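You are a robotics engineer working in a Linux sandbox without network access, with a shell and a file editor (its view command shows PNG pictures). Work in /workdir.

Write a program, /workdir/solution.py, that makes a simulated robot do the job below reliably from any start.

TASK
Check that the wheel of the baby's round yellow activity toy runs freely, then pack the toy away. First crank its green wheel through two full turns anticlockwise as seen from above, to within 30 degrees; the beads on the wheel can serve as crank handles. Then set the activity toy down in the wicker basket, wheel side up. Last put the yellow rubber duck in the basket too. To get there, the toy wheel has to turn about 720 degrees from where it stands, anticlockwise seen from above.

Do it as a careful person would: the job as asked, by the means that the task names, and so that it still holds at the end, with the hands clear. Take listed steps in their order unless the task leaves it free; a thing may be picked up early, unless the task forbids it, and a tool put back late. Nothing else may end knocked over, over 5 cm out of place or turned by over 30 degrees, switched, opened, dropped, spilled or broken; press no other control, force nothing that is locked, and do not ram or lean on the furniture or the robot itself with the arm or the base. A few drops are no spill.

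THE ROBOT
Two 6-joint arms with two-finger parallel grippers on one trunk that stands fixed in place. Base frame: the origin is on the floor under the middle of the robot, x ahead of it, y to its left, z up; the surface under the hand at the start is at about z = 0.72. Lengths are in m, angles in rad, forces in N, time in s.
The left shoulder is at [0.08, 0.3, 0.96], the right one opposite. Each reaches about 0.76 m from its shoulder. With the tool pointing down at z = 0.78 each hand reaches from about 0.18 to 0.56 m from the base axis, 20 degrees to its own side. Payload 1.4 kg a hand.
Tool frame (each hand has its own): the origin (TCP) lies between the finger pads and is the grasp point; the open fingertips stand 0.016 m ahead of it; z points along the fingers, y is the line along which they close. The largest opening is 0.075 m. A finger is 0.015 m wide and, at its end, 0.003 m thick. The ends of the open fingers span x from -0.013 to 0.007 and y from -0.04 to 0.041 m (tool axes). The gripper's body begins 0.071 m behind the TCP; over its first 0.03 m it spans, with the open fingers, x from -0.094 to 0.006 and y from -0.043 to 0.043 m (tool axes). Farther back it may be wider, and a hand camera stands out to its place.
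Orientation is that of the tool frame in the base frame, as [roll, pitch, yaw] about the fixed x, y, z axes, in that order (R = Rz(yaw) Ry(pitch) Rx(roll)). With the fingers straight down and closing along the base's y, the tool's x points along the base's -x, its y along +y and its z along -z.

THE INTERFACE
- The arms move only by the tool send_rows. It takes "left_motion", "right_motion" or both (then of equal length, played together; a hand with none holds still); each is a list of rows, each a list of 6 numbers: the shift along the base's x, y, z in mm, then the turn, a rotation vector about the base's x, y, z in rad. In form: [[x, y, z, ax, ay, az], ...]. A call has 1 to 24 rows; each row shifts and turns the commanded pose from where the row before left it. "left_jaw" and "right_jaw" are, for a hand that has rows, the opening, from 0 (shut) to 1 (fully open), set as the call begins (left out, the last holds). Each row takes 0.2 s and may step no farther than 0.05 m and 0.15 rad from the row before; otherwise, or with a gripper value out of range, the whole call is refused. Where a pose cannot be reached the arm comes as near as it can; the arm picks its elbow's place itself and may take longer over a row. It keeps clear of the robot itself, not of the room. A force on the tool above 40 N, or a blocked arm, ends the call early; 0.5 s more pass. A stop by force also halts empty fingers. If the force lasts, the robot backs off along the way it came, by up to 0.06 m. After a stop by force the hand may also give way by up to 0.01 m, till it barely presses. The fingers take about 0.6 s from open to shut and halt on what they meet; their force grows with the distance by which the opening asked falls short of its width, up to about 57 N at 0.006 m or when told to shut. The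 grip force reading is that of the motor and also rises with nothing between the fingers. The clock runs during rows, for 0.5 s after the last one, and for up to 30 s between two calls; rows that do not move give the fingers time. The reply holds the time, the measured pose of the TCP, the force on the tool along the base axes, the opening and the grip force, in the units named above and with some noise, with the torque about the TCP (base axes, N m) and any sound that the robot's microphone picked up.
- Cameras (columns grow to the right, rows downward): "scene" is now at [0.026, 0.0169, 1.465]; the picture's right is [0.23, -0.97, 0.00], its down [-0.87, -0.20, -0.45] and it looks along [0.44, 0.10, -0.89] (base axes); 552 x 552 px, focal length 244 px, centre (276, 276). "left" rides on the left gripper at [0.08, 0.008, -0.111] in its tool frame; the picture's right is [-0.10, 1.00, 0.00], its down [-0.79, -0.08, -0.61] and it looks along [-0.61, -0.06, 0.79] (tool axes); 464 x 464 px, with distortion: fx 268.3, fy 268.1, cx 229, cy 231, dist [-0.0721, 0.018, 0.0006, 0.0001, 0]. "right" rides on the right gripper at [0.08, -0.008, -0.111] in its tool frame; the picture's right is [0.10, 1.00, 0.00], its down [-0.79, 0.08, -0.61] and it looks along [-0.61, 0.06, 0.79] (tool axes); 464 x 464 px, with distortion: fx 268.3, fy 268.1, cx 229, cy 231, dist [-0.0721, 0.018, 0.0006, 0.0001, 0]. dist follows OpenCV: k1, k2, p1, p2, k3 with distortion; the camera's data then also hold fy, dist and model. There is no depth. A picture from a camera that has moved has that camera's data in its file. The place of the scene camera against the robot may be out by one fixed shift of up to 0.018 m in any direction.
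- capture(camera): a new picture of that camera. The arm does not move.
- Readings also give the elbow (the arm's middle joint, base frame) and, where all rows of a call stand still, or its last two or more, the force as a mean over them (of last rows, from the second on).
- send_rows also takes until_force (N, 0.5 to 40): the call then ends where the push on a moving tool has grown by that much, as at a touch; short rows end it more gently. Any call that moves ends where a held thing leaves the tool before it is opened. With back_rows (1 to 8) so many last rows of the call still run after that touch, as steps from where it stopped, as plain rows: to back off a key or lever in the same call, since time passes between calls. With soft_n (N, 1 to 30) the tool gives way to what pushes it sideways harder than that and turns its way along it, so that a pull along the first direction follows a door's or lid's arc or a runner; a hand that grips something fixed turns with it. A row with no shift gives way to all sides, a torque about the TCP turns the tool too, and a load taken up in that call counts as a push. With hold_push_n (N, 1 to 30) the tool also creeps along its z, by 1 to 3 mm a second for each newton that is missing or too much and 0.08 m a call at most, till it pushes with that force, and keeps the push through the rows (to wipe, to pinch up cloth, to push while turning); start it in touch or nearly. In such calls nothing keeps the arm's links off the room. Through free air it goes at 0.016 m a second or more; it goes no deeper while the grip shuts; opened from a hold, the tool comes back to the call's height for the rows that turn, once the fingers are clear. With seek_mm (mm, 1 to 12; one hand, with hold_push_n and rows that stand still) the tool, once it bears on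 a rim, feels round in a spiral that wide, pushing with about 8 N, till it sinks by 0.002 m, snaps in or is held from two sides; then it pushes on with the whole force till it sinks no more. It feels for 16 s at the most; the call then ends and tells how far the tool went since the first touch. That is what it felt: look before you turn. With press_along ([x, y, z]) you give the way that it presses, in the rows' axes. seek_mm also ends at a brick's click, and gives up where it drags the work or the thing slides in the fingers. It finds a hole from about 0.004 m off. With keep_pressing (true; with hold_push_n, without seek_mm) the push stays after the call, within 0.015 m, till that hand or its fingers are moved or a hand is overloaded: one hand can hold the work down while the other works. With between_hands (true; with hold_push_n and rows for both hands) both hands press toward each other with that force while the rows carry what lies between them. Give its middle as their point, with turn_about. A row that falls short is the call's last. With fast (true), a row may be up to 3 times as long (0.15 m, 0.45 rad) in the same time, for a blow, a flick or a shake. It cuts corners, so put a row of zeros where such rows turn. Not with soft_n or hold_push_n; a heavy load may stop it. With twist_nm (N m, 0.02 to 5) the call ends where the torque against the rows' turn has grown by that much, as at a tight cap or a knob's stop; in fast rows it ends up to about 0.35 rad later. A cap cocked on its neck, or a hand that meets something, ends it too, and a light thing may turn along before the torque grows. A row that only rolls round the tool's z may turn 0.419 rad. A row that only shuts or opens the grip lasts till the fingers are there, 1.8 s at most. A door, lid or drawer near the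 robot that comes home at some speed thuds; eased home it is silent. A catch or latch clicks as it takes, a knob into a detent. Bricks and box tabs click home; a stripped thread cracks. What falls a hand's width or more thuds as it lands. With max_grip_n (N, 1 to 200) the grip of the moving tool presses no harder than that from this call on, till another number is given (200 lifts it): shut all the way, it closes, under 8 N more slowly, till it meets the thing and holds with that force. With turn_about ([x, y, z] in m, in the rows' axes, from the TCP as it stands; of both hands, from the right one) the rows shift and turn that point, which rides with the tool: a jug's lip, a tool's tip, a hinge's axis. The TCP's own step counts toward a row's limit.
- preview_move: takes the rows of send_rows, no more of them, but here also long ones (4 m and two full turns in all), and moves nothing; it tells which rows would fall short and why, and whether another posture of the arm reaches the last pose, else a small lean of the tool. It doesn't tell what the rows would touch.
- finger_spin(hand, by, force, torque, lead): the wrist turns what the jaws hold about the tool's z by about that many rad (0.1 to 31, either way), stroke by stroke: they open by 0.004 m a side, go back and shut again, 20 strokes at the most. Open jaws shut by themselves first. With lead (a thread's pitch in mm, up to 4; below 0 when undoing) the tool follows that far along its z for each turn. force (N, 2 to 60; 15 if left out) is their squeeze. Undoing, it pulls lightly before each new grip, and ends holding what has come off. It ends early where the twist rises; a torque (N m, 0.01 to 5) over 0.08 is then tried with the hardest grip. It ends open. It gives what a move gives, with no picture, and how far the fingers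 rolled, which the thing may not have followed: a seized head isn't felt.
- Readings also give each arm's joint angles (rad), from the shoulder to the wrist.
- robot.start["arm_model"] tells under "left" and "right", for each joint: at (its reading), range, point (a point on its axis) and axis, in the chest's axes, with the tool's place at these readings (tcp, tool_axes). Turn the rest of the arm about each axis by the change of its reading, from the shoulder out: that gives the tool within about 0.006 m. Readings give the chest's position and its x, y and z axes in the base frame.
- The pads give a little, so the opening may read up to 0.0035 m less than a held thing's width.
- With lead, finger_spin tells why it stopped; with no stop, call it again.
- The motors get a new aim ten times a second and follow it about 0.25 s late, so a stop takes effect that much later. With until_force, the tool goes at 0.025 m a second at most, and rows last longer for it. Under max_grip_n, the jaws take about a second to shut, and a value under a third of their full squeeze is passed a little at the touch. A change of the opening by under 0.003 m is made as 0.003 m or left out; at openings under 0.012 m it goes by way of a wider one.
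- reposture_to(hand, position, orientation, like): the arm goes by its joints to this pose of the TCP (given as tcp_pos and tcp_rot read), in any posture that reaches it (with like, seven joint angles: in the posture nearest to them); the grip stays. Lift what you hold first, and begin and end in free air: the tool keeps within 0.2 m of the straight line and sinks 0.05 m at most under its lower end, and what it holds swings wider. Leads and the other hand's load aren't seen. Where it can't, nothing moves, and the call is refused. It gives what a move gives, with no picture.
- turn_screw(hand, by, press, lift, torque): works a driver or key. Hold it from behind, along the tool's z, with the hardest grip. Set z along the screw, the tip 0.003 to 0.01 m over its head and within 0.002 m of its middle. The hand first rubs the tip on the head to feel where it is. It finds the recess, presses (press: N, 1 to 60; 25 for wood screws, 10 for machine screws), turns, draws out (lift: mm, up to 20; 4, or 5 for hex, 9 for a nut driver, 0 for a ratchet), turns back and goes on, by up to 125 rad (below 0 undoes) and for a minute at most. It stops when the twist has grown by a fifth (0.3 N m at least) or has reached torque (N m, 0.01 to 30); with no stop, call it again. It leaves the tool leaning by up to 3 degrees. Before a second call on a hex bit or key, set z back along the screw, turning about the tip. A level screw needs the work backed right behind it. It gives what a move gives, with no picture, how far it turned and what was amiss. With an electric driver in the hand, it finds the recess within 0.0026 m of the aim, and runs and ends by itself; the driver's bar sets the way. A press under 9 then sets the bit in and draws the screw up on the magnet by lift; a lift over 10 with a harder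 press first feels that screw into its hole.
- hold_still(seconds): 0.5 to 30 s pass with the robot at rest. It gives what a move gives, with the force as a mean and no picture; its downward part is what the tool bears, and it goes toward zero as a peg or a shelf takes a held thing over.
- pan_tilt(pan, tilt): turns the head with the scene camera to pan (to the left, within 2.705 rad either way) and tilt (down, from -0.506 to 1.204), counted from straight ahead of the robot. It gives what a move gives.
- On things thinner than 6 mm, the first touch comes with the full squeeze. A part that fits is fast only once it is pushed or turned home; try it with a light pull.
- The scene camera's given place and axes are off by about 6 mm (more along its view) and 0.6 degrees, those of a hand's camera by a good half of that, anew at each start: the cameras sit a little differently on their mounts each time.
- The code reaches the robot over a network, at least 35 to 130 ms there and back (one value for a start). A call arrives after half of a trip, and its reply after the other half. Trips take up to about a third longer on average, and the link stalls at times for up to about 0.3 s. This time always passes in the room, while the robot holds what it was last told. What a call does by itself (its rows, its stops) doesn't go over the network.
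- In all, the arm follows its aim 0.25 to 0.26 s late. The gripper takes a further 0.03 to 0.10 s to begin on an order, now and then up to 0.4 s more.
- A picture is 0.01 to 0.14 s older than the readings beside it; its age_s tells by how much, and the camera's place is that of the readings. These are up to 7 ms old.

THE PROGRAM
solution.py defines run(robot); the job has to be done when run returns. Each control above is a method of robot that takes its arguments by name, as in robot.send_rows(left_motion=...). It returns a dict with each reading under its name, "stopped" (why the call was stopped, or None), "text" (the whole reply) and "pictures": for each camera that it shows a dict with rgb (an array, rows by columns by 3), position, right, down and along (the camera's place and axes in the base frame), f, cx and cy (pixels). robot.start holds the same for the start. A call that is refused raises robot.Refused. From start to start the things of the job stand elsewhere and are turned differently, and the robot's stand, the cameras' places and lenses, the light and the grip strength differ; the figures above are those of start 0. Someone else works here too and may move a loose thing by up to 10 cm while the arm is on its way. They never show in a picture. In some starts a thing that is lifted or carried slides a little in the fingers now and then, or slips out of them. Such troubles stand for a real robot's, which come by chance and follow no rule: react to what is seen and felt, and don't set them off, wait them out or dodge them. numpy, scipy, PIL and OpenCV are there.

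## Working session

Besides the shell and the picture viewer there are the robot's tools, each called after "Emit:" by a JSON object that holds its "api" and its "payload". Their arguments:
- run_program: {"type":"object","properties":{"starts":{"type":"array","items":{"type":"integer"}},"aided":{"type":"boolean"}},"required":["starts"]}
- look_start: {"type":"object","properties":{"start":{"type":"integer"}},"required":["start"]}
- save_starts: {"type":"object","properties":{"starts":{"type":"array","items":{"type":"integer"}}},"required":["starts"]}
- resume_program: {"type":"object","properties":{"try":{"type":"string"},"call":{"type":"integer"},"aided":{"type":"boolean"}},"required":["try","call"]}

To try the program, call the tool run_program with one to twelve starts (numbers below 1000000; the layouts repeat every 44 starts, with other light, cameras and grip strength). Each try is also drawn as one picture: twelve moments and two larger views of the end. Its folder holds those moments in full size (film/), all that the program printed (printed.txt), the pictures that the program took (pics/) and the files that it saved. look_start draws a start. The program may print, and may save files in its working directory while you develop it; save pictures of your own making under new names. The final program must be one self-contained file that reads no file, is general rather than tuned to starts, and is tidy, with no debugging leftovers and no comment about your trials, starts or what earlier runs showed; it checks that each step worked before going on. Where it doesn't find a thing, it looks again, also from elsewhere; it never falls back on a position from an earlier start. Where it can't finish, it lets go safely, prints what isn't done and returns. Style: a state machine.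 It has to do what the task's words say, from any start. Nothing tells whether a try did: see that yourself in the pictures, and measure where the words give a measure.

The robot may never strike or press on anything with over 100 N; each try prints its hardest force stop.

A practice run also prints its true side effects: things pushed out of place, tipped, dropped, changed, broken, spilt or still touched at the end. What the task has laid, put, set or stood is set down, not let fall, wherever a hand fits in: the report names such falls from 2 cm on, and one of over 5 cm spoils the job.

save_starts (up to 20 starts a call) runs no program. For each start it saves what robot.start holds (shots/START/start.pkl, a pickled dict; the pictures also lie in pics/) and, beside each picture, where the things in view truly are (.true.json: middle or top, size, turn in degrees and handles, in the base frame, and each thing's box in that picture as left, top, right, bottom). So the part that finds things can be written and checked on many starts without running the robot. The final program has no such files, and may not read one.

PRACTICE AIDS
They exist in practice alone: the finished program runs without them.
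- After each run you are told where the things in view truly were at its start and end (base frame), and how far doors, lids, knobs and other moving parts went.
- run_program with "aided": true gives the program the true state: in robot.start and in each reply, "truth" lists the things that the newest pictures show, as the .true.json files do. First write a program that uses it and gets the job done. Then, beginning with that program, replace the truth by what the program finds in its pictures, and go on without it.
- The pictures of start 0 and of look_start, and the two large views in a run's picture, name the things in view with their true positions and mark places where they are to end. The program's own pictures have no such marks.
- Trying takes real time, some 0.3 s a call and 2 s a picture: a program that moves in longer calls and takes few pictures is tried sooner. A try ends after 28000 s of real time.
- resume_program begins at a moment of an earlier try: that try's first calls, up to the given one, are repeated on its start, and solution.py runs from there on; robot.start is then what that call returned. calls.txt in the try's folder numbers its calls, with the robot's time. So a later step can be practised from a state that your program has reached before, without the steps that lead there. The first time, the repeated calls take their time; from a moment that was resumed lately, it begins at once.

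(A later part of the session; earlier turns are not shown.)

```bash
cd /workdir; cat src/00_head.py src/10_geometry.py src/20_view.py src/30_toy.py
```

```text
"""Crank the activity toy's wheel twice round, then pack the toy and the rubber duck into the basket."""
from dataclasses import dataclass
from functools import cached_property
from itertools import chain

import cv2
import numpy as np
from scipy.ndimage import map_coordinates
from scipy.spatial.transform import Rotation

UP = np.array([0.0, 0.0, 1.0])
FINGERS_DOWN = np.diag([-1.0, 1.0, -1.0])
TABLE_Z = 0.72

WHEEL_GOAL = np.radians(720)
MAX_STEPS, MAX_SETBACKS = 300, 14

# The toy, in its own frame: the origin is on its underside, below the wheel's axle.
TOY_TOP = 0.033
TOY_RADIUS = 0.094
WHEEL_CENTRE = np.array([0.0, 0.0, 0.0378])
WHEEL_RADIUS = 0.028
BEAD_CIRCLE, BEAD_Z = 0.0171, 0.0456
KEYS = np.array([[-0.045, -0.036, 0.0339], [0.045, -0.036, 0.0339]])
KEY_RADIUS = 0.0105
LABEL = np.array([[-0.035, 0.037, 0.0335], [0.035, 0.037, 0.0335], [0.035, 0.067, 0.0335], [-0.035, 0.067, 0.0335]])

# The basket: the origin is on its underside, in the middle, and x runs along its length.
BASKET_HEIGHT, BASKET_FLOOR = 0.13, 0.008
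RIM_HALF, RIM_CORNER, RIM_TUBE = np.array([0.18, 0.125]), 0.033, 0.008
FOOT_HALF, FOOT_CORNER = np.array([0.1575, 0.1025]), 0.02
FLOOR_HALF = np.array([0.151, 0.096])

# The duck as ellipsoids (centre, radii): head, beak, body, rump, wings. The origin is on its underside, x ahead.
DUCK = np.array([[0.0161, 0, 0.0542, 0.0214, 0.0215, 0.021], [0.0371, 0, 0.0516, 0.0054, 0.0135, 0.0046],
                 [-0.0059, 0, 0.0208, 0.0358, 0.0345, 0.0246], [-0.0275, 0, 0.0248, 0.0167, 0.0281, 0.016],
                 [-0.0013, 0.0327, 0.0261, 0.014, 0.0035, 0.0091], [-0.0013, -0.0327, 0.0261, 0.014, 0.0035, 0.0091]])
DUCK_HEAD, DUCK_MIDDLE, DUCK_AREA = DUCK[0, :3], np.array([0.0, 0.0, 0.031]), 0.004

# A finger as its hand's camera sees it: tool x, y beyond the pad's face, tool z.
FINGER_OUTLINE = np.array([[-0.0308, 0, -0.019], [-0.0068, 0, 0.0142], [0.0055, 0, 0.0157],
                           [0.005, 0.0035, 0.0183], [0.007, 0.0058, -0.005], [0.008, 0.0095, -0.022]])

# The robot's build.
SHOULDER = np.array([0.02, 0.96])
UPPER_ARM, FOREARM, FOREARM_BEND, WRIST_LINK = 0.264, 0.2523, 0.2406, 0.074
ROLL_AXIS, WRIST = np.array([-0.044, 0.0, 0.0]), np.array([-0.044, 0.0, -0.1664])
PLATE_MIDDLE, PLATE_HALF = np.array([0.035, 0.0, 0.86]), np.array([0.125, 0.435, 0.015])
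HAND_CAMERA, FULL_OPENING = np.array([0.08, 0.0, -0.111]), 0.075

# The grips that are weighed up, and how far behind a grip the hand stops to look.
GRIP_YAWS, GRIP_TILTS = np.radians(np.arange(-180, 180, 10)), np.radians([0, 8, 16, 24, 32, 40, 48, 56])
HOVER = 0.065

# To keep the toy's body still while cranking, the fingertips grip higher than for carrying and bear down on the wheel.
CRANK_RISE, CRANK_PRESS = 0.0011, 0.003


class Setback(Exception):
    """A step did not work out."""


@dataclass
class Sighting:
    pose: "Pose"
    quality: float
    dial: float = 0.0


# ---------------------------------------------------------------- geometry

def turn(vector):
    """Rotation matrices of rotation vectors of any shape."""
    vector = np.array(vector, float)
    return Rotation.from_rotvec(vector.reshape(-1, 3)).as_matrix().reshape(vector.shape + (3,))


def yawed(angle):
    return turn(np.multiply.outer(angle, UP))


def rotvec(matrix):
    return Rotation.from_matrix(matrix).as_rotvec()


def righting(direction):
    """The shortest turn, as a rotation vector, that makes this direction point up."""
    return unit(np.cross(direction, UP)) * np.arccos(np.clip(direction[2], -1, 1))


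def wrap(angle):
    return (angle + np.pi) % (2 * np.pi) - np.pi


def unit(vectors):
    return vectors / (np.linalg.norm(vectors, axis=-1, keepdims=True) + 1e-12)


def circle(count):
    angles = (np.arange(count) + 0.5) * 2 * np.pi / count
    return np.stack([np.cos(angles), np.sin(angles)], -1)


def tool_axes(yaw, tilt):
    """Fingers down, leaning by `tilt` toward the bearing `yaw`, with the jaws level."""
    return yawed(yaw) @ turn(np.multiply.outer(tilt, [0.0, -1.0, 0.0])) @ FINGERS_DOWN


class Pose:
    """A rigid placement: position p and axes R."""

    def __init__(self, p, R=np.eye(3)):
        self.p, self.R = np.array(p, float), np.array(R, float)

    def __mul__(self, other):
        return Pose(self.apply(other.p), self.R @ other.R)

    def apply(self, points):
        return np.asarray(points) @ self.R.T + self.p

    def local(self, points):
        return (np.asarray(points) - self.p) @ self.R

    def inverse(self):
        return Pose(-self.p @ self.R, self.R.T)

    def shifted(self, shift):
        return Pose(self.p + shift, self.R)

    def turned(self, vector, about):
        R = turn(vector)
        return Pose(about + R @ (self.p - about), R @ self.R)

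    def backed(self, distance):
        return Pose(self.p - distance * self.R[:, 2], self.R)

    def toward(self, other, share):
        R = turn(share * rotvec(other.R @ self.R.T)) @ self.R
        return Pose(self.p + share * (other.p - self.p), R)

    def apart(self, other):
        """The distance and the angle to another pose."""
        return np.linalg.norm(other.p - self.p), np.linalg.norm(rotvec(other.R @ self.R.T))

    @property
    def yaw(self):
        return np.arctan2(self.R[1, 0] - self.R[0, 1], self.R[0, 0] + self.R[1, 1])

    @property
    def lean(self):
        return np.arccos(np.clip(self.R[2, 2], -1, 1))


# ---------------------------------------------------------------- pictures

class View:
    """One picture with its camera; `mount_shift` corrects the camera's place along its own axes."""

    def __init__(self, picture, mount_shift=np.zeros(3)):
        self.rgb = np.asarray(picture["rgb"], np.float32)
        axes = np.array([picture["right"], picture["down"], picture["along"]], float).T
        self.given = Pose(picture["position"], turn(rotvec(axes)))
        self.pose = self.given * Pose(mount_shift)
        self.focal = np.array([picture["f"], picture.get("fy", picture["f"])])
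        self.centre = np.array([picture["cx"], picture["cy"]])
        self.radial = np.asarray(picture.get("dist", [0.0, 0.0]), float)[:2]

    def _stretch(self, xy):
        square = np.minimum((xy * xy).sum(-1, keepdims=True), 2.5)
        return 1 + self.radial[0] * square + self.radial[1] * square ** 2

    def project(self, points):
        seen = self.pose.local(points)
        xy = seen[..., :2] / np.maximum(seen[..., 2:], 1e-3)
        return xy * self._stretch(xy) * self.focal + self.centre

    def rays(self, pixels):
        xy = bent = (np.asarray(pixels, float) - self.centre) / self.focal
        for _ in range(5):
            xy = bent / self._stretch(xy)
        return unit(np.concatenate([xy, np.ones_like(xy[..., :1])], -1)) @ self.pose.R.T

    def on_level(self, pixels, z):
        """Where the rays through these pixels meet the level plane at height z."""
        rays = self.rays(pixels)
        return self.pose.p + rays * (z - self.pose.p[2]) / np.minimum(rays[..., 2:], -1e-3)

    def holds(self, pixels, border=1):
        return ((pixels >= border) & (pixels <= np.array(self.rgb.shape[1::-1]) - 1 - border)).all(-1)

    @cached_property
    def balanced(self):
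        """The picture with the colour cast of the pale surfaces taken out."""
        rgb = cv2.GaussianBlur(self.rgb, (0, 0), 0.6)
        high, low = rgb.max(-1), rgb.min(-1)
        pale = (high > 110) & (high < 250) & (low > 0.72 * high)
        if pale.sum() < 0.04 * pale.size:
            return rgb
        cast = np.median(rgb[pale] / rgb[pale].mean(-1, keepdims=True), 0)
        return (rgb / cast).astype(np.float32)

    @cached_property
    def colours(self):
        """Masks of the colours that the things of the job have."""
        hue, sat, val = cv2.split(cv2.cvtColor(self.balanced / 255, cv2.COLOR_RGB2HSV))
        shaded_yellow = (hue > 40) & (hue < 60) & (sat > 0.55) & (hue + 40 * sat > 68) & (val > 0.2)
        masks = {
            "yellow": (hue > 40) & (hue < 72) & (sat > 0.35) & ((sat + val > 1.3) | shaded_yellow),
            "glare": (hue > 48) & (hue < 72) & (sat > 0.2) & (val > 0.9),
            "green": (hue > 95) & (hue < 162) & (sat > 0.3) & (val > 0.15),
            "red": ((hue < 16) | (hue > 335)) & (sat > 0.45) & (val > 0.25),
            "beak": ((hue < 26) | (hue > 345)) & (sat > 0.62) & (sat + val > 1.05),
            "blue": (hue > 195) & (hue < 255) & (sat > 0.4) & (val > 0.18),
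            "pale": (sat < 0.33) & (val > 0.42),
            "vivid": ((hue < 10) | (hue > 85)) & (sat > 0.35) & (val > 0.15),
            "dark": (sat < 0.3) & (val < 0.36),
            "wicker": (hue > 15) & (hue < 50) & (sat > 0.25) & (sat + val < 1.5) & (val > 0.1) & ~shaded_yellow,
        }
        return {name: mask.astype(np.float32) for name, mask in masks.items()}


def sample(image, pixels):
    """Bilinear values of an image at pixel positions of any shape; 0 outside."""
    where = [pixels[..., 1], pixels[..., 0]]
    if image.ndim == 2:
        return map_coordinates(image, where, order=1)
    return np.stack([map_coordinates(image[..., k], where, order=1) for k in range(3)], -1)


def blobs(mask, least):
    """Pixel lists (column, row) of the connected patches of a mask, the largest first."""
    _, labels, stats, _ = cv2.connectedComponentsWithStats((mask > 0).astype(np.uint8))
    order = [k for k in np.argsort(-stats[:, cv2.CC_STAT_AREA]) if k and stats[k, cv2.CC_STAT_AREA] >= least]
    return [np.argwhere(labels == k)[:, ::-1].astype(np.float32) for k in order[:25]]


def outward(pixels, ahead):
    """Unit normals of an outline that runs from `pixels` to `ahead`."""
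    step = ahead - pixels
    return unit(np.stack([-step[..., 1], step[..., 0]], -1))


def find_edges(view, image, pixels, normals, reach, least):
    """The steepest fall of `image` along each normal within `reach` pixels, and whether it is a clear one."""
    steps = np.arange(-reach - 1.5, reach + 1.51, 0.25)
    line = pixels[:, None] + normals[:, None] * steps[:, None]
    values = sample(image, line)
    fall = (values[:, :-12] - values[:, 12:]) * (view.holds(line[:, :-12]) & view.holds(line[:, 12:]))
    steps = steps[6:-6]
    peak, at = fall.max(1), steps[fall.argmax(1)]
    weight = np.clip(fall - 0.6 * peak[:, None], 0, None) * (abs(steps - at[:, None]) < 2)
    offset = weight @ steps / (weight.sum(1) + 1e-9)
    return pixels + normals * offset[:, None], (peak > least) & (abs(at) < reach)


def fit_edges(project, edges, normals, spread, tolerance, start=None):
    """Parameters that put project(parameters) on the edges; robust, and held near 0 by their `spread`."""
    spread = np.asarray(spread, float)
    x = np.zeros(len(spread)) if start is None else start / spread

    def misses(scaled):
        return ((project(scaled * spread) - edges) * normals).sum(-1)

    for _ in range(2):
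        miss = misses(x)
        slope = np.stack([(misses(x + 1e-3 * e) - miss) / 1e-3 for e in np.eye(len(x))], 1)
        step = np.zeros(len(x))
        for width in (4 * tolerance, 2 * tolerance, tolerance, tolerance):
            weight = 1 / (1 + ((miss + slope @ step) / width) ** 2) ** 2 / tolerance ** 2
            normal = slope.T @ (slope * weight[:, None]) + np.eye(len(x))
            step = -np.linalg.solve(normal, slope.T @ (weight * miss) + x)
        x = x + step
    return x * spread, misses(x), np.sqrt(np.diag(np.linalg.inv(normal))) * spread


def camera_shift(view, tool_in_camera, gap):
    """How far a hand camera sits from its given place, judged by the outline of the fingers; None if unclear."""
    points, ahead = [], []
    for (a, b), count in zip(zip(FINGER_OUTLINE, FINGER_OUTLINE[1:]), (10, 4, 2, 7, 6)):
        row = a + np.outer((np.arange(count) + 0.5) / count, b - a) + [0, gap / 2, 0]
        points += [row, row * [1, -1, 1]]
        ahead += [row - 1e-3 * (b - a), (row + 1e-3 * (b - a)) * [1, -1, 1]]
    tool = view.pose * tool_in_camera
    points, ahead = tool.apply(np.concatenate(points)), tool.apply(np.concatenate(ahead))

    def project(shift):
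        return view.project(points - shift @ view.pose.R.T)

    normals = outward(view.project(points), view.project(ahead))
    light = cv2.GaussianBlur(view.rgb[..., :2].mean(-1), (0, 0), 0.7)
    grid = np.stack(np.meshgrid(np.arange(-9, 10), np.arange(-9, 10), np.arange(-9, 10) * 1.8), -1)
    grid = grid.reshape(-1, 1, 3) * 1e-3
    pixels, shade = project(grid), np.log(light + 20)
    contrast = np.clip(sample(shade, pixels + 2 * normals) - sample(shade, pixels - 2 * normals), -0.5, 0.5)
    shift = grid[contrast.mean(1).argmax(), 0]
    for reach in (3, 2):
        edges, clear = find_edges(view, -light, project(shift), normals, reach, 20)
        if clear.mean() < 0.7:
            return None
        shift, miss, _ = fit_edges(lambda s: project(s)[clear], edges[clear], normals[clear], [0.02] * 3, 0.7, shift)
    return shift if (abs(miss) < 0.8).sum() > 0.7 * len(points) else None


# ---------------------------------------------------------------- seeing the toy

def slab_outline(eye, centre, radius, half_height, squareness, flatness, count):
    """The outline, seen from `eye`, of a rounded slab (a superellipsoid)."""
    ring = circle(count)
    ring /= (abs(ring) ** squareness).sum(1, keepdims=True) ** (1 / squareness)
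    side = np.stack([np.cos(np.linspace(-1.5, 1.5, 161)), np.sin(np.linspace(-1.5, 1.5, 161))], 1)
    side /= (abs(side) ** flatness).sum(1, keepdims=True) ** (1 / flatness)
    sight = (eye - centre) / [radius, radius, half_height]
    across = np.sign(ring) * abs(ring) ** (squareness - 1) @ sight[:2]
    facing = np.outer(across, side[:, 0] ** (flatness - 1))
    facing += sight[2] * np.sign(side[:, 1]) * abs(side[:, 1]) ** (flatness - 1)
    rim = side[np.argmax(facing > 1, 1)]
    return centre + np.c_[ring * rim[:, :1] * radius, rim[:, 1] * half_height]


def ball_outline(eye, centre, radius, count):
    sight = unit(eye - centre)
    first = unit(np.cross([0.0, 1.0, 0.0], sight))
    return centre + radius * circle(count) @ [first, np.cross(sight, first)]


def bead_centres(dial):
    """The red, the blue and the white bead in the toy's frame, for wheel angles of any shape."""
    angles = np.add.outer(dial, np.arange(3) * 2 * np.pi / 3)
    return np.stack([BEAD_CIRCLE * np.cos(angles), BEAD_CIRCLE * np.sin(angles), np.full_like(angles, BEAD_Z)], -1)


def toy_outlines(eye, dial):
    """Outlines of the toy's parts: (name, points, points a little further on, colour mix that falls outward)."""
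    loops = [("body", slab_outline(eye, np.array([0, 0.002, 0.0165]), 0.0863, 0.0165, 2.48, 3.8, 90), (0.5, 0.5, -1)),
             ("wheel", slab_outline(eye, WHEEL_CENTRE, 0.0283, 0.0054, 2, 3, 48), (-1, 1, 0))]
    loops += [("key", slab_outline(eye, key, KEY_RADIUS, 0.004, 2, 3, 20), (1, -1, 0)) for key in KEYS]
    loops += [("bead", ball_outline(eye, bead, 0.0057, 12), mix)
              for bead, mix in zip(bead_centres(dial), ((1, -1, 0), (0, -1, 1), (0.5, 0, 0.5)))]
    parts = [(name, loop, loop + 0.01 * (np.roll(loop, -1, 0) - np.roll(loop, 1, 0)), mix) for name, loop, mix in loops]
    for a, b in zip(LABEL, np.roll(LABEL, -1, 0)):
        row = a + np.outer(np.linspace(0.1, 0.9, 12), b - a)
        parts.append(("label", row, row + 0.01 * (b - a), (0, 0, 1)))
    return parts


def match_toy(view, centre, axes):
    """The best turn of the toy and of its wheel about a wheel centre: (score, pose, dial)."""
    colours, angles = view.colours, np.radians(np.arange(0, 360, 4))
    spot = np.c_[np.r_[[[0, 0]], circle(6)], np.zeros(7)]
    turns = axes @ yawed(angles)

    def share(colour, points):
        placed = centre + np.einsum("aij,pj->api", turns, points - WHEEL_CENTRE)
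        return sample(colours[colour], view.project(placed)).mean(1)

    keys = np.concatenate([key + 0.006 * spot for key in KEYS])
    label = LABEL.mean(0) + (LABEL - LABEL.mean(0)) * 0.8
    label = np.r_[label, (label + np.roll(label, 1, 0)) / 2]
    score = share("red", keys) + 0.3 * (share("pale", label) - share("yellow", label))
    best = np.argmax(score + 0.3 * (np.roll(score, 1) + np.roll(score, -1)))
    pose = Pose(centre - turns[best] @ WHEEL_CENTRE, turns[best])
    pixels = view.project(pose.apply(bead_centres(angles)[:, :, None] + 0.003 * spot))
    beads = sum(weight * sample(colours[colour], pixels[:, k]).mean(1)
                for k, (colour, weight) in enumerate((("red", 1), ("blue", 1), ("pale", 0.4))))
    beads = beads + np.roll(beads, 1) + np.roll(beads, -1)
    return score[best] + beads.max() / 7, pose, angles[beads.argmax()]


def refine_toy(view, pose, dial):
    """Fit the toy's outlines to the picture; a Sighting, or None if they do not agree with it."""
    size = view.focal[0] / np.linalg.norm(pose.p - view.pose.p) / 1000
    brightest = view.rgb.max(-1)
    for reach in (max(3, 7 * size), max(2.5, 4 * size), 3, 2):
        names, points, edges, normals, clear = [], [], [], [], []
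        for name, part, ahead, mix in toy_outlines(pose.local(view.pose.p), dial):
            pixels = view.project(pose.apply(part))
            normal = outward(pixels, view.project(pose.apply(ahead)))
            edge, found = find_edges(view, view.rgb @ np.float32(mix), pixels, normal,
                                     reach if name in ("body", "wheel", "key") else min(reach, 3 * size + 1), 22)
            outside = sample(brightest, edge + 2.5 * normal)
            found &= outside > (0.3 if name == "bead" else 0.45) * sample(brightest, edge - 2.5 * normal)
            names += [name] * len(part)
            points.append(part), edges.append(edge), normals.append(normal), clear.append(found)
        names, points, edges, normals, clear = [np.array(names)] + [np.concatenate(a) for a in (points, edges, normals, clear)]
        if clear.sum() < 40:
            return None
        points, on_wheel = points[clear], (names == "bead")[clear, None]

        def moved(x):
            return pose * Pose(x[:3], turn(x[3:6]))

        def project(x):
            return view.project(moved(x).apply(np.where(on_wheel, points @ yawed(x[6]).T, points)))

        x, miss, _ = fit_edges(project, edges[clear], normals[clear], [0.02] * 3 + [0.1, 0.1, 0.3, 0.3], reach / 4)
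        pose, dial = moved(x), dial + x[6]
    fitting = np.zeros(len(names), bool)
    fitting[clear] = abs(miss) < 1.0
    shares = {name: fitting[names == name].mean() for name in ("body", "wheel", "key", "bead", "label")}
    if shares["wheel"] < 0.4 or shares["bead"] < 0.3 or shares["key"] + shares["label"] < 0.5:
        return None
    return Sighting(pose, np.mean(list(shares.values())), wrap(dial))


def see_toy(view, underside, expected=None):
    """The toy in a hand camera's picture, its underside being near that height; `expected` is a pose and wheel angle."""
    best = refine_toy(view, *expected) if expected else None
    wheels = cv2.morphologyEx(view.colours["green"], cv2.MORPH_CLOSE, np.ones((5, 5), np.uint8))
    for blob in blobs(wheels, 150)[:6]:
        hull = cv2.convexHull(blob)[:, 0]
        middle = (hull.min(0) + hull.max(0)) / 2
        around = middle + (hull - middle) * 1.25
        if sample(view.colours["yellow"], around).mean() < 0.25:
            continue
        rays = view.rays(hull)
        distance = 2 * WHEEL_RADIUS / np.linalg.norm(rays[:, None] - rays, axis=-1).max()
        centres = [view.on_level(middle, underside + WHEEL_CENTRE[2]), view.pose.p + distance * view.rays(middle)]
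        leans = [np.eye(3)] + [turn([*way, 0]) for way in np.r_[0.35 * circle(6), 0.7 * circle(10)]]
        level = [match_toy(view, centre, leans[0]) for centre in centres]
        for guesses in (level, (match_toy(view, centres[1], lean) for lean in leans[1:])):
            ranked = sorted(guesses, key=lambda guess: -guess[0])[:3]
            for _, pose, dial in ranked:
                fit = refine_toy(view, pose, dial)
                if fit and fit.quality > (best.quality if best else 0):
                    best = fit
                if best and best.quality > 0.65:
                    return best
    return best


def spot_toy(view, underside):
    """The toy's rough pose from afar: a green wheel in the middle of a yellow disc."""
    wheels = cv2.morphologyEx(view.colours["green"], cv2.MORPH_CLOSE, np.ones((5, 5), np.uint8))
    ring, best = np.c_[circle(24), np.zeros(24)], None
    for blob in blobs(wheels, 30):
        centre = view.on_level((blob.min(0) + blob.max(0)) / 2, underside + WHEEL_CENTRE[2])
        wheel, body, beyond = (sample(view.colours[colour], view.project(centre + radius * ring)).mean()
                               for colour, radius in (("green", 0.015), ("yellow", 0.042), ("yellow", 0.13)))
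        if wheel > 0.2 and body - beyond > (best.quality if best else 0.3):
            best = Sighting(match_toy(view, centre, np.eye(3))[1], body - beyond)
    return best
```

```bash
cd /workdir; cat src/35_duck.py src/40_basket.py src/50_things.py
```

```text
# ---------------------------------------------------------------- seeing the duck

def duck_parts_hit(eye, rays):
    """For rays from `eye` in the duck's frame: which of its ellipsoids each one meets."""
    sight, ways = (eye[..., None, :] - DUCK[:, :3]) / DUCK[:, 3:], unit(rays[..., None, :] / DUCK[:, 3:])
    return (sight * sight).sum(-1) - (sight * ways).sum(-1) ** 2 < 1


def duck_outline(eye):
    """The duck's outline seen from `eye`: points, and points a little further on."""
    loops = []
    for centre, radii in zip(DUCK[:, :3], DUCK[:, 3:]):
        sight = (eye - centre) / radii
        nearness = 1 / (sight @ sight)
        loops.append(centre + radii * (sight * nearness + ball_outline(sight, 0.0, np.sqrt(1 - nearness), 36)))
    loops = np.array(loops)
    free = ~(duck_parts_hit(eye, loops - eye) & ~np.eye(len(DUCK), dtype=bool)[:, None]).any(-1)
    loops[..., 2] = np.maximum(loops[..., 2], 0)
    return loops[free], (loops + 0.01 * (np.roll(loops, -1, 1) - np.roll(loops, 1, 1)))[free]


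def duck_depth(axes):
    """How far the duck reaches below its middle when it is turned like this."""
    up = axes[2]
    depth = (np.linalg.norm(DUCK[:, 3:] * up, axis=1) - (DUCK[:, :3] - DUCK_MIDDLE) @ up).max()
    return DUCK_MIDDLE[2] if up[2] > 0.98 else depth


def duck_colours(view):
    return np.max([view.colours[colour] for colour in ("yellow", "glare", "beak")], 0)


def duck_places(view, floor, covered):
    """Where the duck's middle may be, judged by the bearing and the size of the patches that have its colours."""
    places = []
    for blob in blobs(cv2.morphologyEx(duck_colours(view) * (1 - covered), cv2.MORPH_OPEN, np.ones((3, 3))), 60):
        ray, on_floor = view.rays(blob.mean(0)), view.on_level(blob.mean(0), floor + DUCK_MIDDLE[2])
        solid_angle = len(blob) * (ray @ view.pose.R[:, 2]) ** 3 / view.focal.prod()
        by_size = view.pose.p + ray * np.sqrt(DUCK_AREA / solid_angle)
        if 0.2 < solid_angle * np.sum((on_floor - view.pose.p) ** 2) / DUCK_AREA < 3:
            places.append(on_floor)
        if ray[2] > -0.5 and abs(by_size[2] - on_floor[2]) < 0.025:
            places.append(by_size)
    return [place for place in places if np.hypot(*place[:2]) < 1.0]


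def match_duck(view, middle, turns, unknown):
    """Poses of the duck near `middle` that explain the picture's colours, the best first: (score, pose)."""
    eye, cell = view.pose.p, 0.004
    sight = unit(middle - eye)
    first = unit(np.cross(view.pose.R[:, 1], sight))
    plane = np.array([first, np.cross(sight, first)]) * cell

    def grid(half):
        return middle + np.stack(np.meshgrid(*[np.arange(-half, half + 1)] * 2), -1) @ plane

    pixels = view.project(grid(24))
    beak = sample(view.colours["beak"], pixels)
    known = view.holds(pixels) * (1 - sample(unknown, pixels))
    evidence = np.float32((2 * sample(duck_colours(view), pixels) - 1) * known)
    rays, matches = grid(15) - eye, []
    for axes in turns:
        hit = duck_parts_hit((eye - middle) @ axes + DUCK_MIDDLE, rays @ axes)
        body = np.float32(hit.any(-1))
        score = cv2.matchTemplate(evidence, 2 * body - cv2.dilate(body, np.ones((5, 5))), cv2.TM_CCORR)
        score += 2 * cv2.matchTemplate(np.float32(beak * known), np.float32(hit[..., 1]), cv2.TM_CCORR)
        row, column = np.unravel_index(score.argmax(), score.shape)
        place = middle + np.array([column - 9, row - 9]) @ plane
        matches.append((score.max() / (2 * body.sum()), Pose(place - axes @ DUCK_MIDDLE, axes)))
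    return sorted(matches, key=lambda match: -match[0])


def refine_duck(view, guess, hidden, lean):
    """Fit the duck's outline, which need not show where the picture is `hidden`; `lean` is the doubt of its upright."""
    glow = view.balanced @ np.float32([0.4, 0.6, -1]) / (view.balanced @ np.float32([0.4, 0.6, 1]) + 30)
    brightest = view.rgb.max(-1)
    middle = guess.apply(DUCK_MIDDLE)
    size = view.focal[0] / np.linalg.norm(middle - view.pose.p) / 1000
    height_doubt = 0.004 + 0.025 * np.linalg.norm((middle - view.pose.p)[:2])
    x = np.zeros(6)

    def moved(x):
        return guess.turned(x[3:], middle).shifted(x[:3])

    for reach in (max(3, 6 * size), max(2.5, 4 * size), 3, 2):
        pose = moved(x)
        points, ahead = duck_outline(pose.local(view.pose.p))
        pixels = view.project(pose.apply(points))
        normals = outward(pixels, view.project(pose.apply(ahead)))
        edges, clear = find_edges(view, glow, pixels, normals, reach, 0.1)
        clear &= sample(brightest, edges + 2.5 * normals) > 0.25 * sample(brightest, edges - 2.5 * normals)
        if clear.sum() < 20:
            return None
        x, miss, _ = fit_edges(lambda x: view.project(moved(x).apply(points[clear])), edges[clear], normals[clear],
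                               [0.02, 0.02, height_doubt, lean, lean, 0.3], max(reach / 4, 0.8), x)
    fitting = np.zeros(len(points), bool)
    fitting[clear] = abs(miss) < max(0.8, 0.8 * size)
    open_view = (sample(hidden, pixels + 2.5 * normals) < 0.5) | fitting
    return Sighting(moved(x), fitting.sum() / max(open_view.sum(), 0.6 * len(points)))


def toy_cover(view, toy):
    """The part of the picture that the toy fills, if its pose is known."""
    covered = np.zeros(view.rgb.shape[:2], np.float32)
    if toy is not None and view.pose.local(toy.p)[2] > 0.08:
        outline = slab_outline(toy.local(view.pose.p), np.array([0, 0.002, 0.0165]), 0.091, 0.02, 2.48, 3.8, 40)
        cv2.fillPoly(covered, [np.int32(view.project(toy.apply(outline)))], 1.0)
    return covered


def see_duck(view, floor, covered, expected=None):
    """The duck outside the covered part of a picture: where expected, else standing or else lying at that height.

    Only where it is expected may the robot's dark fingers hide a part of it, since other yellow things lie about.
    """
    unknown = np.maximum(covered, view.colours["dark"])
    near = expected and refine_duck(view, expected, unknown, 0.3 if expected.lean > 0.2 else 0.03)
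    if near and near.quality > 0.7:
        return near
    upright = yawed(np.radians(np.arange(0, 360, 15)))
    tipped = turn(np.c_[np.r_[0.8 * circle(6), 1.5 * circle(10), 2.2 * circle(6), [[np.pi, 0]]], np.zeros(23)])
    best, needed = (near, near.quality + 0.05) if near and near.quality > 0.5 else (None, 0.5)
    places = duck_places(view, floor, covered)[:5]
    for turns, lean in ((upright, 0.03), ((upright[::2, None] @ tipped).reshape(-1, 3, 3), 0.3)):
        for place in places:
            hidden = unknown if expected and np.linalg.norm(place - expected.apply(DUCK_MIDDLE)) < 0.04 else covered
            for score, pose in match_duck(view, place, turns, unknown)[:8]:
                fit = refine_duck(view, pose, hidden, lean) if score > 0.3 else None
                if fit and fit.quality > needed:
                    best, needed = fit, fit.quality
        needed = max(needed + 0.2, 0.7)
        if needed > 0.95:
            break
    return best


def spot_duck(view, covered):
    """The duck's rough pose from afar, where it is known by its standing free on the pale table."""
    patches = np.uint8(duck_colours(view) * (1 - covered) > 0)
    count, labels = cv2.connectedComponents(patches)
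    rings = cv2.dilate(np.uint16(labels), np.ones((7, 7))) * (1 - cv2.dilate(patches, np.ones((3, 3))))
    pale = np.bincount(rings.ravel(), np.maximum(view.colours["pale"], covered).ravel(), count)
    hemmed_in = pale < 0.7 * np.bincount(rings.ravel(), minlength=count)
    seen = see_duck(view, TABLE_Z, np.maximum(covered, hemmed_in[labels] * patches))
    if seen:
        middle = seen.pose.apply(DUCK_MIDDLE)
        seen.pose = seen.pose.shifted(view.on_level(view.project(middle), TABLE_Z + duck_depth(seen.pose.R)) - middle)
    return seen


# ---------------------------------------------------------------- seeing the basket

def rounded_box(half, corner, spacing):
    """Points, anticlockwise, round a level rectangle with rounded corners."""
    ways, points = np.array([[1, 0], [0, 1], [-1, 0], [0, -1], [1, 0], [0, 1]]), []
    for k in range(4):
        first, last = (ways[k] + ways[k + 1]) * (half - corner), (ways[k + 2] + ways[k + 1]) * (half - corner)
        points += list(first + corner * circle(12)[3 * k:3 * k + 3])
        points += list(np.linspace(first, last, int(2 * half[k % 2] / spacing)) + corner * ways[k + 1])
    return np.c_[points, np.zeros(len(points))]


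def basket_outline(eye):
    """The basket's outline seen from `eye`: points, and points a little further on."""
    rim = rounded_box(RIM_HALF - RIM_TUBE, RIM_CORNER - RIM_TUBE, 0.012) + (BASKET_HEIGHT - RIM_TUBE) * UP
    foot = rounded_box(FOOT_HALF, FOOT_CORNER, 0.012)
    along = [unit(np.roll(loop, -1, 0) - np.roll(loop, 1, 0)) for loop in (rim, foot)]
    points = np.r_[rim + RIM_TUBE * unit(np.cross(along[0], eye - rim)), foot]
    flat = ((points - eye)[:, :2] / (eye - points)[:, 2:]).astype(np.float32)
    hull = cv2.convexHull(flat)
    outer = np.array([cv2.pointPolygonTest(hull, point.tolist(), True) < 0.002 for point in flat])
    return points[outer], (points + 1e-3 * np.concatenate(along))[outer]


def match_basket(view, centre, reach, yaws):
    """The basket's best place on the table within `reach` of a centre: (score, pose)."""
    steps = np.linspace(-reach, reach, 13)
    shifts = np.stack(np.meshgrid(steps, steps, [0.0]), -1).reshape(-1, 1, 3)
    evidence = view.colours["wicker"] - view.colours["pale"]
    best = (-np.inf, None)
    for yaw in yaws:
        pose = Pose([centre[0], centre[1], TABLE_Z], yawed(yaw))
        outline = basket_outline(pose.local(view.pose.p))[0][::2]
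        out = unit(outline * [1, 1, 0])
        inside, outside = (sum(sample(evidence, view.project(pose.apply(outline + side * step * out) + shifts)).mean(1)
                               for step in (0.012, 0.03)) for side in (-1, 1))
        score = (inside - outside) / 4
        if score.max() > best[0]:
            best = score.max(), pose.shifted(shifts[score.argmax(), 0])
    return best


def refine_basket(view, guess, spread):
    """Fit the basket's outline to the picture; `spread` is how far the camera may be off, in m and rad."""
    red, _, blue = cv2.split(view.balanced)
    size = view.focal[0] / np.linalg.norm(guess.p + BASKET_HEIGHT * UP - view.pose.p) / 1000
    weave = cv2.getStructuringElement(cv2.MORPH_ELLIPSE, (2 * int(1 + 3 * size) + 1,) * 2)
    warmth = cv2.morphologyEx((red - blue) / (red + blue + 30), cv2.MORPH_CLOSE, weave)
    x = np.zeros(6)

    def moved(x):
        return (guess * Pose([x[0], x[1], 0], yawed(x[2]))).shifted(x[3] * UP).turned([x[4], x[5], 0], view.pose.p)

    for reach in (max(5, 24 * size), max(4, 14 * size), max(3, 6 * size), 3):
        pose = moved(x)
        points, ahead = basket_outline(pose.local(view.pose.p))
        pixels = view.project(pose.apply(points))
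        normals = outward(pixels, view.project(pose.apply(ahead)))
        edges, clear = find_edges(view, warmth, pixels, normals, reach, 0.08)
        clear &= sample(view.colours["pale"], edges + 3 * normals) > 0.5
        clear &= sample(view.colours["wicker"], edges - 2 * normals) > 0.3
        if clear.sum() < 20:
            return None
        x, miss, doubt = fit_edges(lambda x: view.project(moved(x).apply(points[clear])), edges[clear], normals[clear],
                                   [0.03, 0.03, 0.2, spread[0], spread[1], spread[1]], max(reach / 4, 0.8), x)
    return Sighting(moved(x), (abs(miss) < 1.5).sum() / len(points))


def see_basket(view):
    """The basket anywhere in a picture, or None."""
    wicker = cv2.morphologyEx(view.colours["wicker"], cv2.MORPH_OPEN, np.ones((3, 3), np.uint8))
    centres = [view.on_level(blob.mean(0), TABLE_Z + 0.09) for blob in blobs(wicker, 1200)[:4]]
    guesses = [match_basket(view, centre, 0.09, np.radians(np.arange(0, 180, 10)))
               for centre in centres if np.hypot(*centre[:2]) < 1.0]
    score, pose = max(guesses, key=lambda guess: guess[0], default=(0, None))
    return refine_basket(view, pose, (0.015, 0.01)) if score > 0.4 else None


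def see_basket_near(view, rough):
    """The basket near a rough pose, in the picture of a hand that may be some degrees askew; or None."""
    guess = match_basket(view, rough.p, 0.04, rough.yaw + np.array([-0.06, 0.0, 0.06]))[1]
    askew = [guess.turned([*way, 0], view.pose.p) for way in np.r_[[[0, 0]], 0.06 * circle(6)]]
    middle = guess.apply(BASKET_HEIGHT * UP)
    guesses = [pose.shifted(view.on_level(view.project(middle), pose.apply(BASKET_HEIGHT * UP)[2])
                            - pose.apply(BASKET_HEIGHT * UP)) for pose in askew]
    fits = filter(None, (refine_basket(view, pose, (0.01, 0.06)) for pose in guesses))
    best = max(fits, key=lambda fit: fit.quality, default=None)
    return best if best and best.quality > 0.3 else None


# ---------------------------------------------------------------- the things and the room

class Thing:
    """Something to be carried. `pose` is where it is believed to be; None while it is lost."""

    def __init__(self):
        self.pose, self.seen_near = None, False
        self.top_side = UP
        self.stopovers_made = 0
        self.missed_at, self.failed_grips = [], []

    def lose(self):
        self.pose, self.seen_near = None, False

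    def pinch(self):
        return self.pose.apply(self.pinch_point)

    def level_axes(self):
        """Its axes as it would rest on a level surface."""
        return turn(righting(self.pose.R @ self.top_side)) @ self.pose.R

    def grip(self, yaw, tilt):
        return Pose(*self.grips(np.asarray(yaw), np.asarray(tilt)))


class Toy(Thing):
    """The activity toy; it is cranked and carried by the rim of its wheel."""
    name = "activity toy"
    middle, radius, pinch_point = np.array([0, 0, TOY_TOP / 2]), 0.092, WHEEL_CENTRE
    opening, widths, squeeze = 0.071, (0.049, 0.061), 200
    follows_hand, turn_cost = 0.82, 1.0
    balls = np.r_[np.c_[slab_outline(10 * UP, middle, 0.071, 1e-3, 2.48, 2, 16), np.full(16, 0.0165)],
                  [[0, 0, 0.026, 0.026]]]

    def pinch_height(self):
        return WHEEL_CENTRE[2]

    @staticmethod
    def level_grips(yaws, tilts):
        """Tool offsets from the pinch point, and tool axes, that keep the fingertips just off the toy's top."""
        axes = tool_axes(yaws, tilts)
        behind = np.stack([np.cos(yaws), np.sin(yaws), 0 * yaws], -1) * np.maximum(0.008 - 0.011 * tilts, 0)[..., None]
        return -behind - 0.0036 * UP - axes @ [0.006, 0, 0.016], axes

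    def grips(self, yaws, tilts):
        offsets, axes = self.level_grips(yaws, tilts)
        lean = turn(-righting(self.pose.R[:, 2]))
        return self.pinch() + offsets @ lean.T, lean @ axes

    def awkwardness(self, axes):
        """Fingers that come down beside a key are avoided."""
        closing = (axes[..., 1] @ self.pose.R)[..., :2]
        return 0.6 * np.clip((abs(closing @ unit(KEYS[:, :2]).T).max(-1) - 0.93) / 0.07, 0, 1)

    def lies_between(self, tool, grip):
        miss = tool.p - grip.p
        return np.hypot(*miss[:2]) < 0.0025 and abs(miss[2]) < 0.0008 and tool.apart(grip)[1] < 0.03


class Duck(Thing):
    """The rubber duck; it is carried by its head."""
    name = "rubber duck"
    middle, radius, pinch_point = DUCK_MIDDLE, 0.044, DUCK_HEAD
    opening, widths, squeeze = 0.068, (0.028, 0.07), 30
    follows_hand, turn_cost = 1.0, 0.15
    balls = np.array([[*DUCK_HEAD, 0.022], [0.033, 0, 0.052, 0.011], [-0.006, 0.009, 0.025, 0.027],
                      [-0.006, -0.009, 0.025, 0.027], [-0.02, 0, 0.024, 0.024], [0.01, 0, 0.021, 0.022]])

    def pinch_height(self):
        axes = self.level_axes()
        return duck_depth(axes) + axes[2] @ (DUCK_HEAD - DUCK_MIDDLE)

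    @staticmethod
    def level_grips(yaws, tilts):
        axes = tool_axes(yaws, tilts)
        return -axes @ [-0.004, 0, 0.003], axes

    def grips(self, yaws, tilts):
        offsets, axes = self.level_grips(yaws, tilts)
        return self.pinch() + offsets, axes

    def awkwardness(self, axes):
        """The jaws are best kept off the beak and the body."""
        closing = axes[..., 1] @ self.pose.R
        return 2 * closing[..., 0] ** 2 + 8 * (closing @ unit(DUCK[2, :3] - DUCK_HEAD)) ** 2

    def lies_between(self, tool, grip):
        return tool.apart(grip)[0] < 0.003


def hand_balls(opening):
    """The hand as balls (centre in the tool's frame, radius)."""
    finger = np.array([[-0.001, 0.002, 0.010, 0.007], [-0.006, 0.003, -0.008, 0.013], [-0.004, 0.008, -0.04, 0.013],
                       [-0.032, 0.004, -0.032, 0.012], [-0.004, 0.014, -0.066, 0.013], [-0.045, 0.012, -0.062, 0.015],
                       [-0.08, 0.012, -0.068, 0.013]]) + [0, opening / 2, 0, 0]
    side = np.r_[finger, [[-0.074, 0.025, -0.088, 0.022], [-0.014, 0.025, -0.088, 0.022]]]
    spine = [[-0.044, 0, -0.13, 0.04], [-0.044, 0, -0.18, 0.045], [-0.044, 0, -0.24, 0.04]]
    return np.r_[side, side * [1, -1, 1, 1], spine, [[0.035, 0, -0.12, 0.02], [*HAND_CAMERA, 0.03]]]


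def box_distance(points, half):
    beyond = abs(points) - half
    return np.linalg.norm(np.maximum(beyond, 0), axis=-1) + np.minimum(beyond.max(-1), 0)


class Room:
    """What is known of the table and of what stands on it."""
    CELL, CORNER, CLUTTER_TOP = 0.01, np.array([-0.3, -1.0]), TABLE_Z + 0.07

    def __init__(self):
        self.toy, self.duck, self.basket = Toy(), Duck(), None
        self.clutter_distance = np.ones((201, 141), np.float32)
        self.proven = np.zeros((0, 2), np.float32)

    def map_clutter(self, view):
        """Note the other things on the table, known by their strong colours."""
        vivid = cv2.morphologyEx(view.colours["vivid"] * (1 - toy_cover(view, self.toy.pose)),
                                 cv2.MORPH_OPEN, np.ones((3, 3), np.uint8))
        vivid = cv2.morphologyEx(vivid, cv2.MORPH_CLOSE, np.ones((5, 5), np.uint8))
        cells = np.stack(np.meshgrid(np.arange(141), np.arange(201)), -1) * self.CELL + self.CORNER
        taken = np.min([sample(vivid, view.project(np.insert(cells, 2, TABLE_Z + height, -1)))
                        for height in (0.02, 0.04)], 0) > 0.4
        taken &= box_distance(self.basket.local(np.insert(cells, 2, TABLE_Z, -1))[..., :2], RIM_HALF) > 0.02
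        self.clutter_distance = cv2.distanceTransform(np.uint8(~taken), cv2.DIST_L2, 5) * self.CELL - 0.015

    def note_footprints(self):
        """Whatever has stood somewhere proves that the table reaches there."""
        points = [self.basket.apply(rounded_box(FOOT_HALF, FOOT_CORNER, 0.1))[:, :2]]
        points += [thing.pose.apply(thing.middle)[:2] + 0.8 * thing.radius * circle(12)
                   for thing in (self.toy, self.duck) if thing.pose]
        self.proven = cv2.convexHull(np.float32(np.concatenate([self.proven] + points)))[:, 0]

    def move_basket(self, seen):
        """Take over a new pose of the basket; what lies in it goes along."""
        yaw = seen.yaw if self.basket is None else self.basket.yaw + wrap(2 * (seen.yaw - self.basket.yaw)) / 2
        basket = Pose([seen.p[0], seen.p[1], TABLE_Z], yawed(yaw))
        for thing in (self.toy, self.duck):
            if self.packed(thing):
                thing.pose = basket * self.basket.inverse() * thing.pose
        self.basket = basket

    def packed(self, thing):
        if thing.pose is None or self.basket is None:
            return False
        middle = self.basket.local(thing.pose.apply(thing.middle))
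        return (abs(middle[:2]) < FLOOR_HALF).all() and middle[2] < BASKET_HEIGHT - 0.025

    def basket_distance(self, points):
        local = self.basket.local(points)
        rise = np.clip(local[..., 2:] / (BASKET_HEIGHT - RIM_TUBE), 0, 1)
        inner = FLOOR_HALF + rise * (RIM_HALF - 2 * RIM_TUBE - FLOOR_HALF)
        inside = -box_distance(local[..., :2], inner - 0.018) + 0.018
        outside = box_distance(local[..., :2], RIM_HALF - RIM_CORNER) - RIM_CORNER
        return self.prism_distance(np.maximum(inside, outside), local[..., 2] - BASKET_HEIGHT)

    @staticmethod
    def prism_distance(beside, above):
        return np.hypot(np.maximum(beside, 0), np.maximum(above, 0)) + np.minimum(np.maximum(beside, above), 0)

    def clearance(self, positions, axes, balls, without=None, table=True):
        """The least distance from the balls, set at each of these poses, to anything else."""
        points = positions[..., None, :] + balls[:, :3] @ np.swapaxes(axes, -1, -2)
        clutter = sample(self.clutter_distance - 1, (points[..., :2] - self.CORNER) / self.CELL) + 1
        distances = [box_distance(points - PLATE_MIDDLE, PLATE_HALF),
                     self.prism_distance(clutter, points[..., 2] - self.CLUTTER_TOP)]
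        if table:
            distances.append(points[..., 2] - TABLE_Z)
        if self.basket:
            distances.append(self.basket_distance(points))
        for thing in (self.toy, self.duck):
            if thing.pose and thing is not without:
                beside = np.linalg.norm((points - thing.pose.apply(thing.middle))[..., :2], axis=-1) - thing.radius
                top = (thing.pose.apply(thing.balls[:, :3])[:, 2] + thing.balls[:, 3]).max()
                distances.append(self.prism_distance(beside, points[..., 2] - top))
        return (np.min(distances, 0) - balls[:, 3]).min(-1)

    def basket_spots(self, thing):
        """Pinch points for the thing on the basket's floor: the toy goes to one end, the duck wherever there is room."""
        if thing is self.toy:
            spots = np.array([[-0.05, 0], [0.05, 0]])
        else:
            spots = np.stack(np.meshgrid(np.arange(-0.13, 0.131, 0.01), np.arange(-0.06, 0.061, 0.015)), -1)
        return self.basket.apply(np.insert(spots.reshape(-1, 2), 2, BASKET_FLOOR + thing.pinch_height(), -1))

    def has_room_for(self, thing):
        spots = self.basket_spots(thing)
        return np.isfinite(fit_costs(self, thing, spots)).any()

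    def table_spots(self, thing):
        """Pinch points for the thing on the open table, and a cost for those near the limit of its known extent."""
        low, high = self.proven.min(0), self.proven.max(0)
        spots = np.stack(np.meshgrid(*[np.arange(a, b, 0.02) for a, b in zip(low, high)]), -1).reshape(-1, 2)
        depth = np.array([cv2.pointPolygonTest(self.proven, spot.tolist(), True) for spot in spots])
        spots = np.insert(spots, 2, TABLE_Z + thing.pinch_height(), -1)
        free = (depth > 0.03) & (box_distance(self.basket.local(spots)[:, :2], RIM_HALF) > 0.6 * thing.radius)
        free &= self.clearance(spots, np.eye(3), np.array([[0, 0, 0, 0.8 * thing.radius]]), thing, table=False) > 0
        return spots[free], (np.maximum(0.07 - depth[free], 0) / 0.03) ** 2
```

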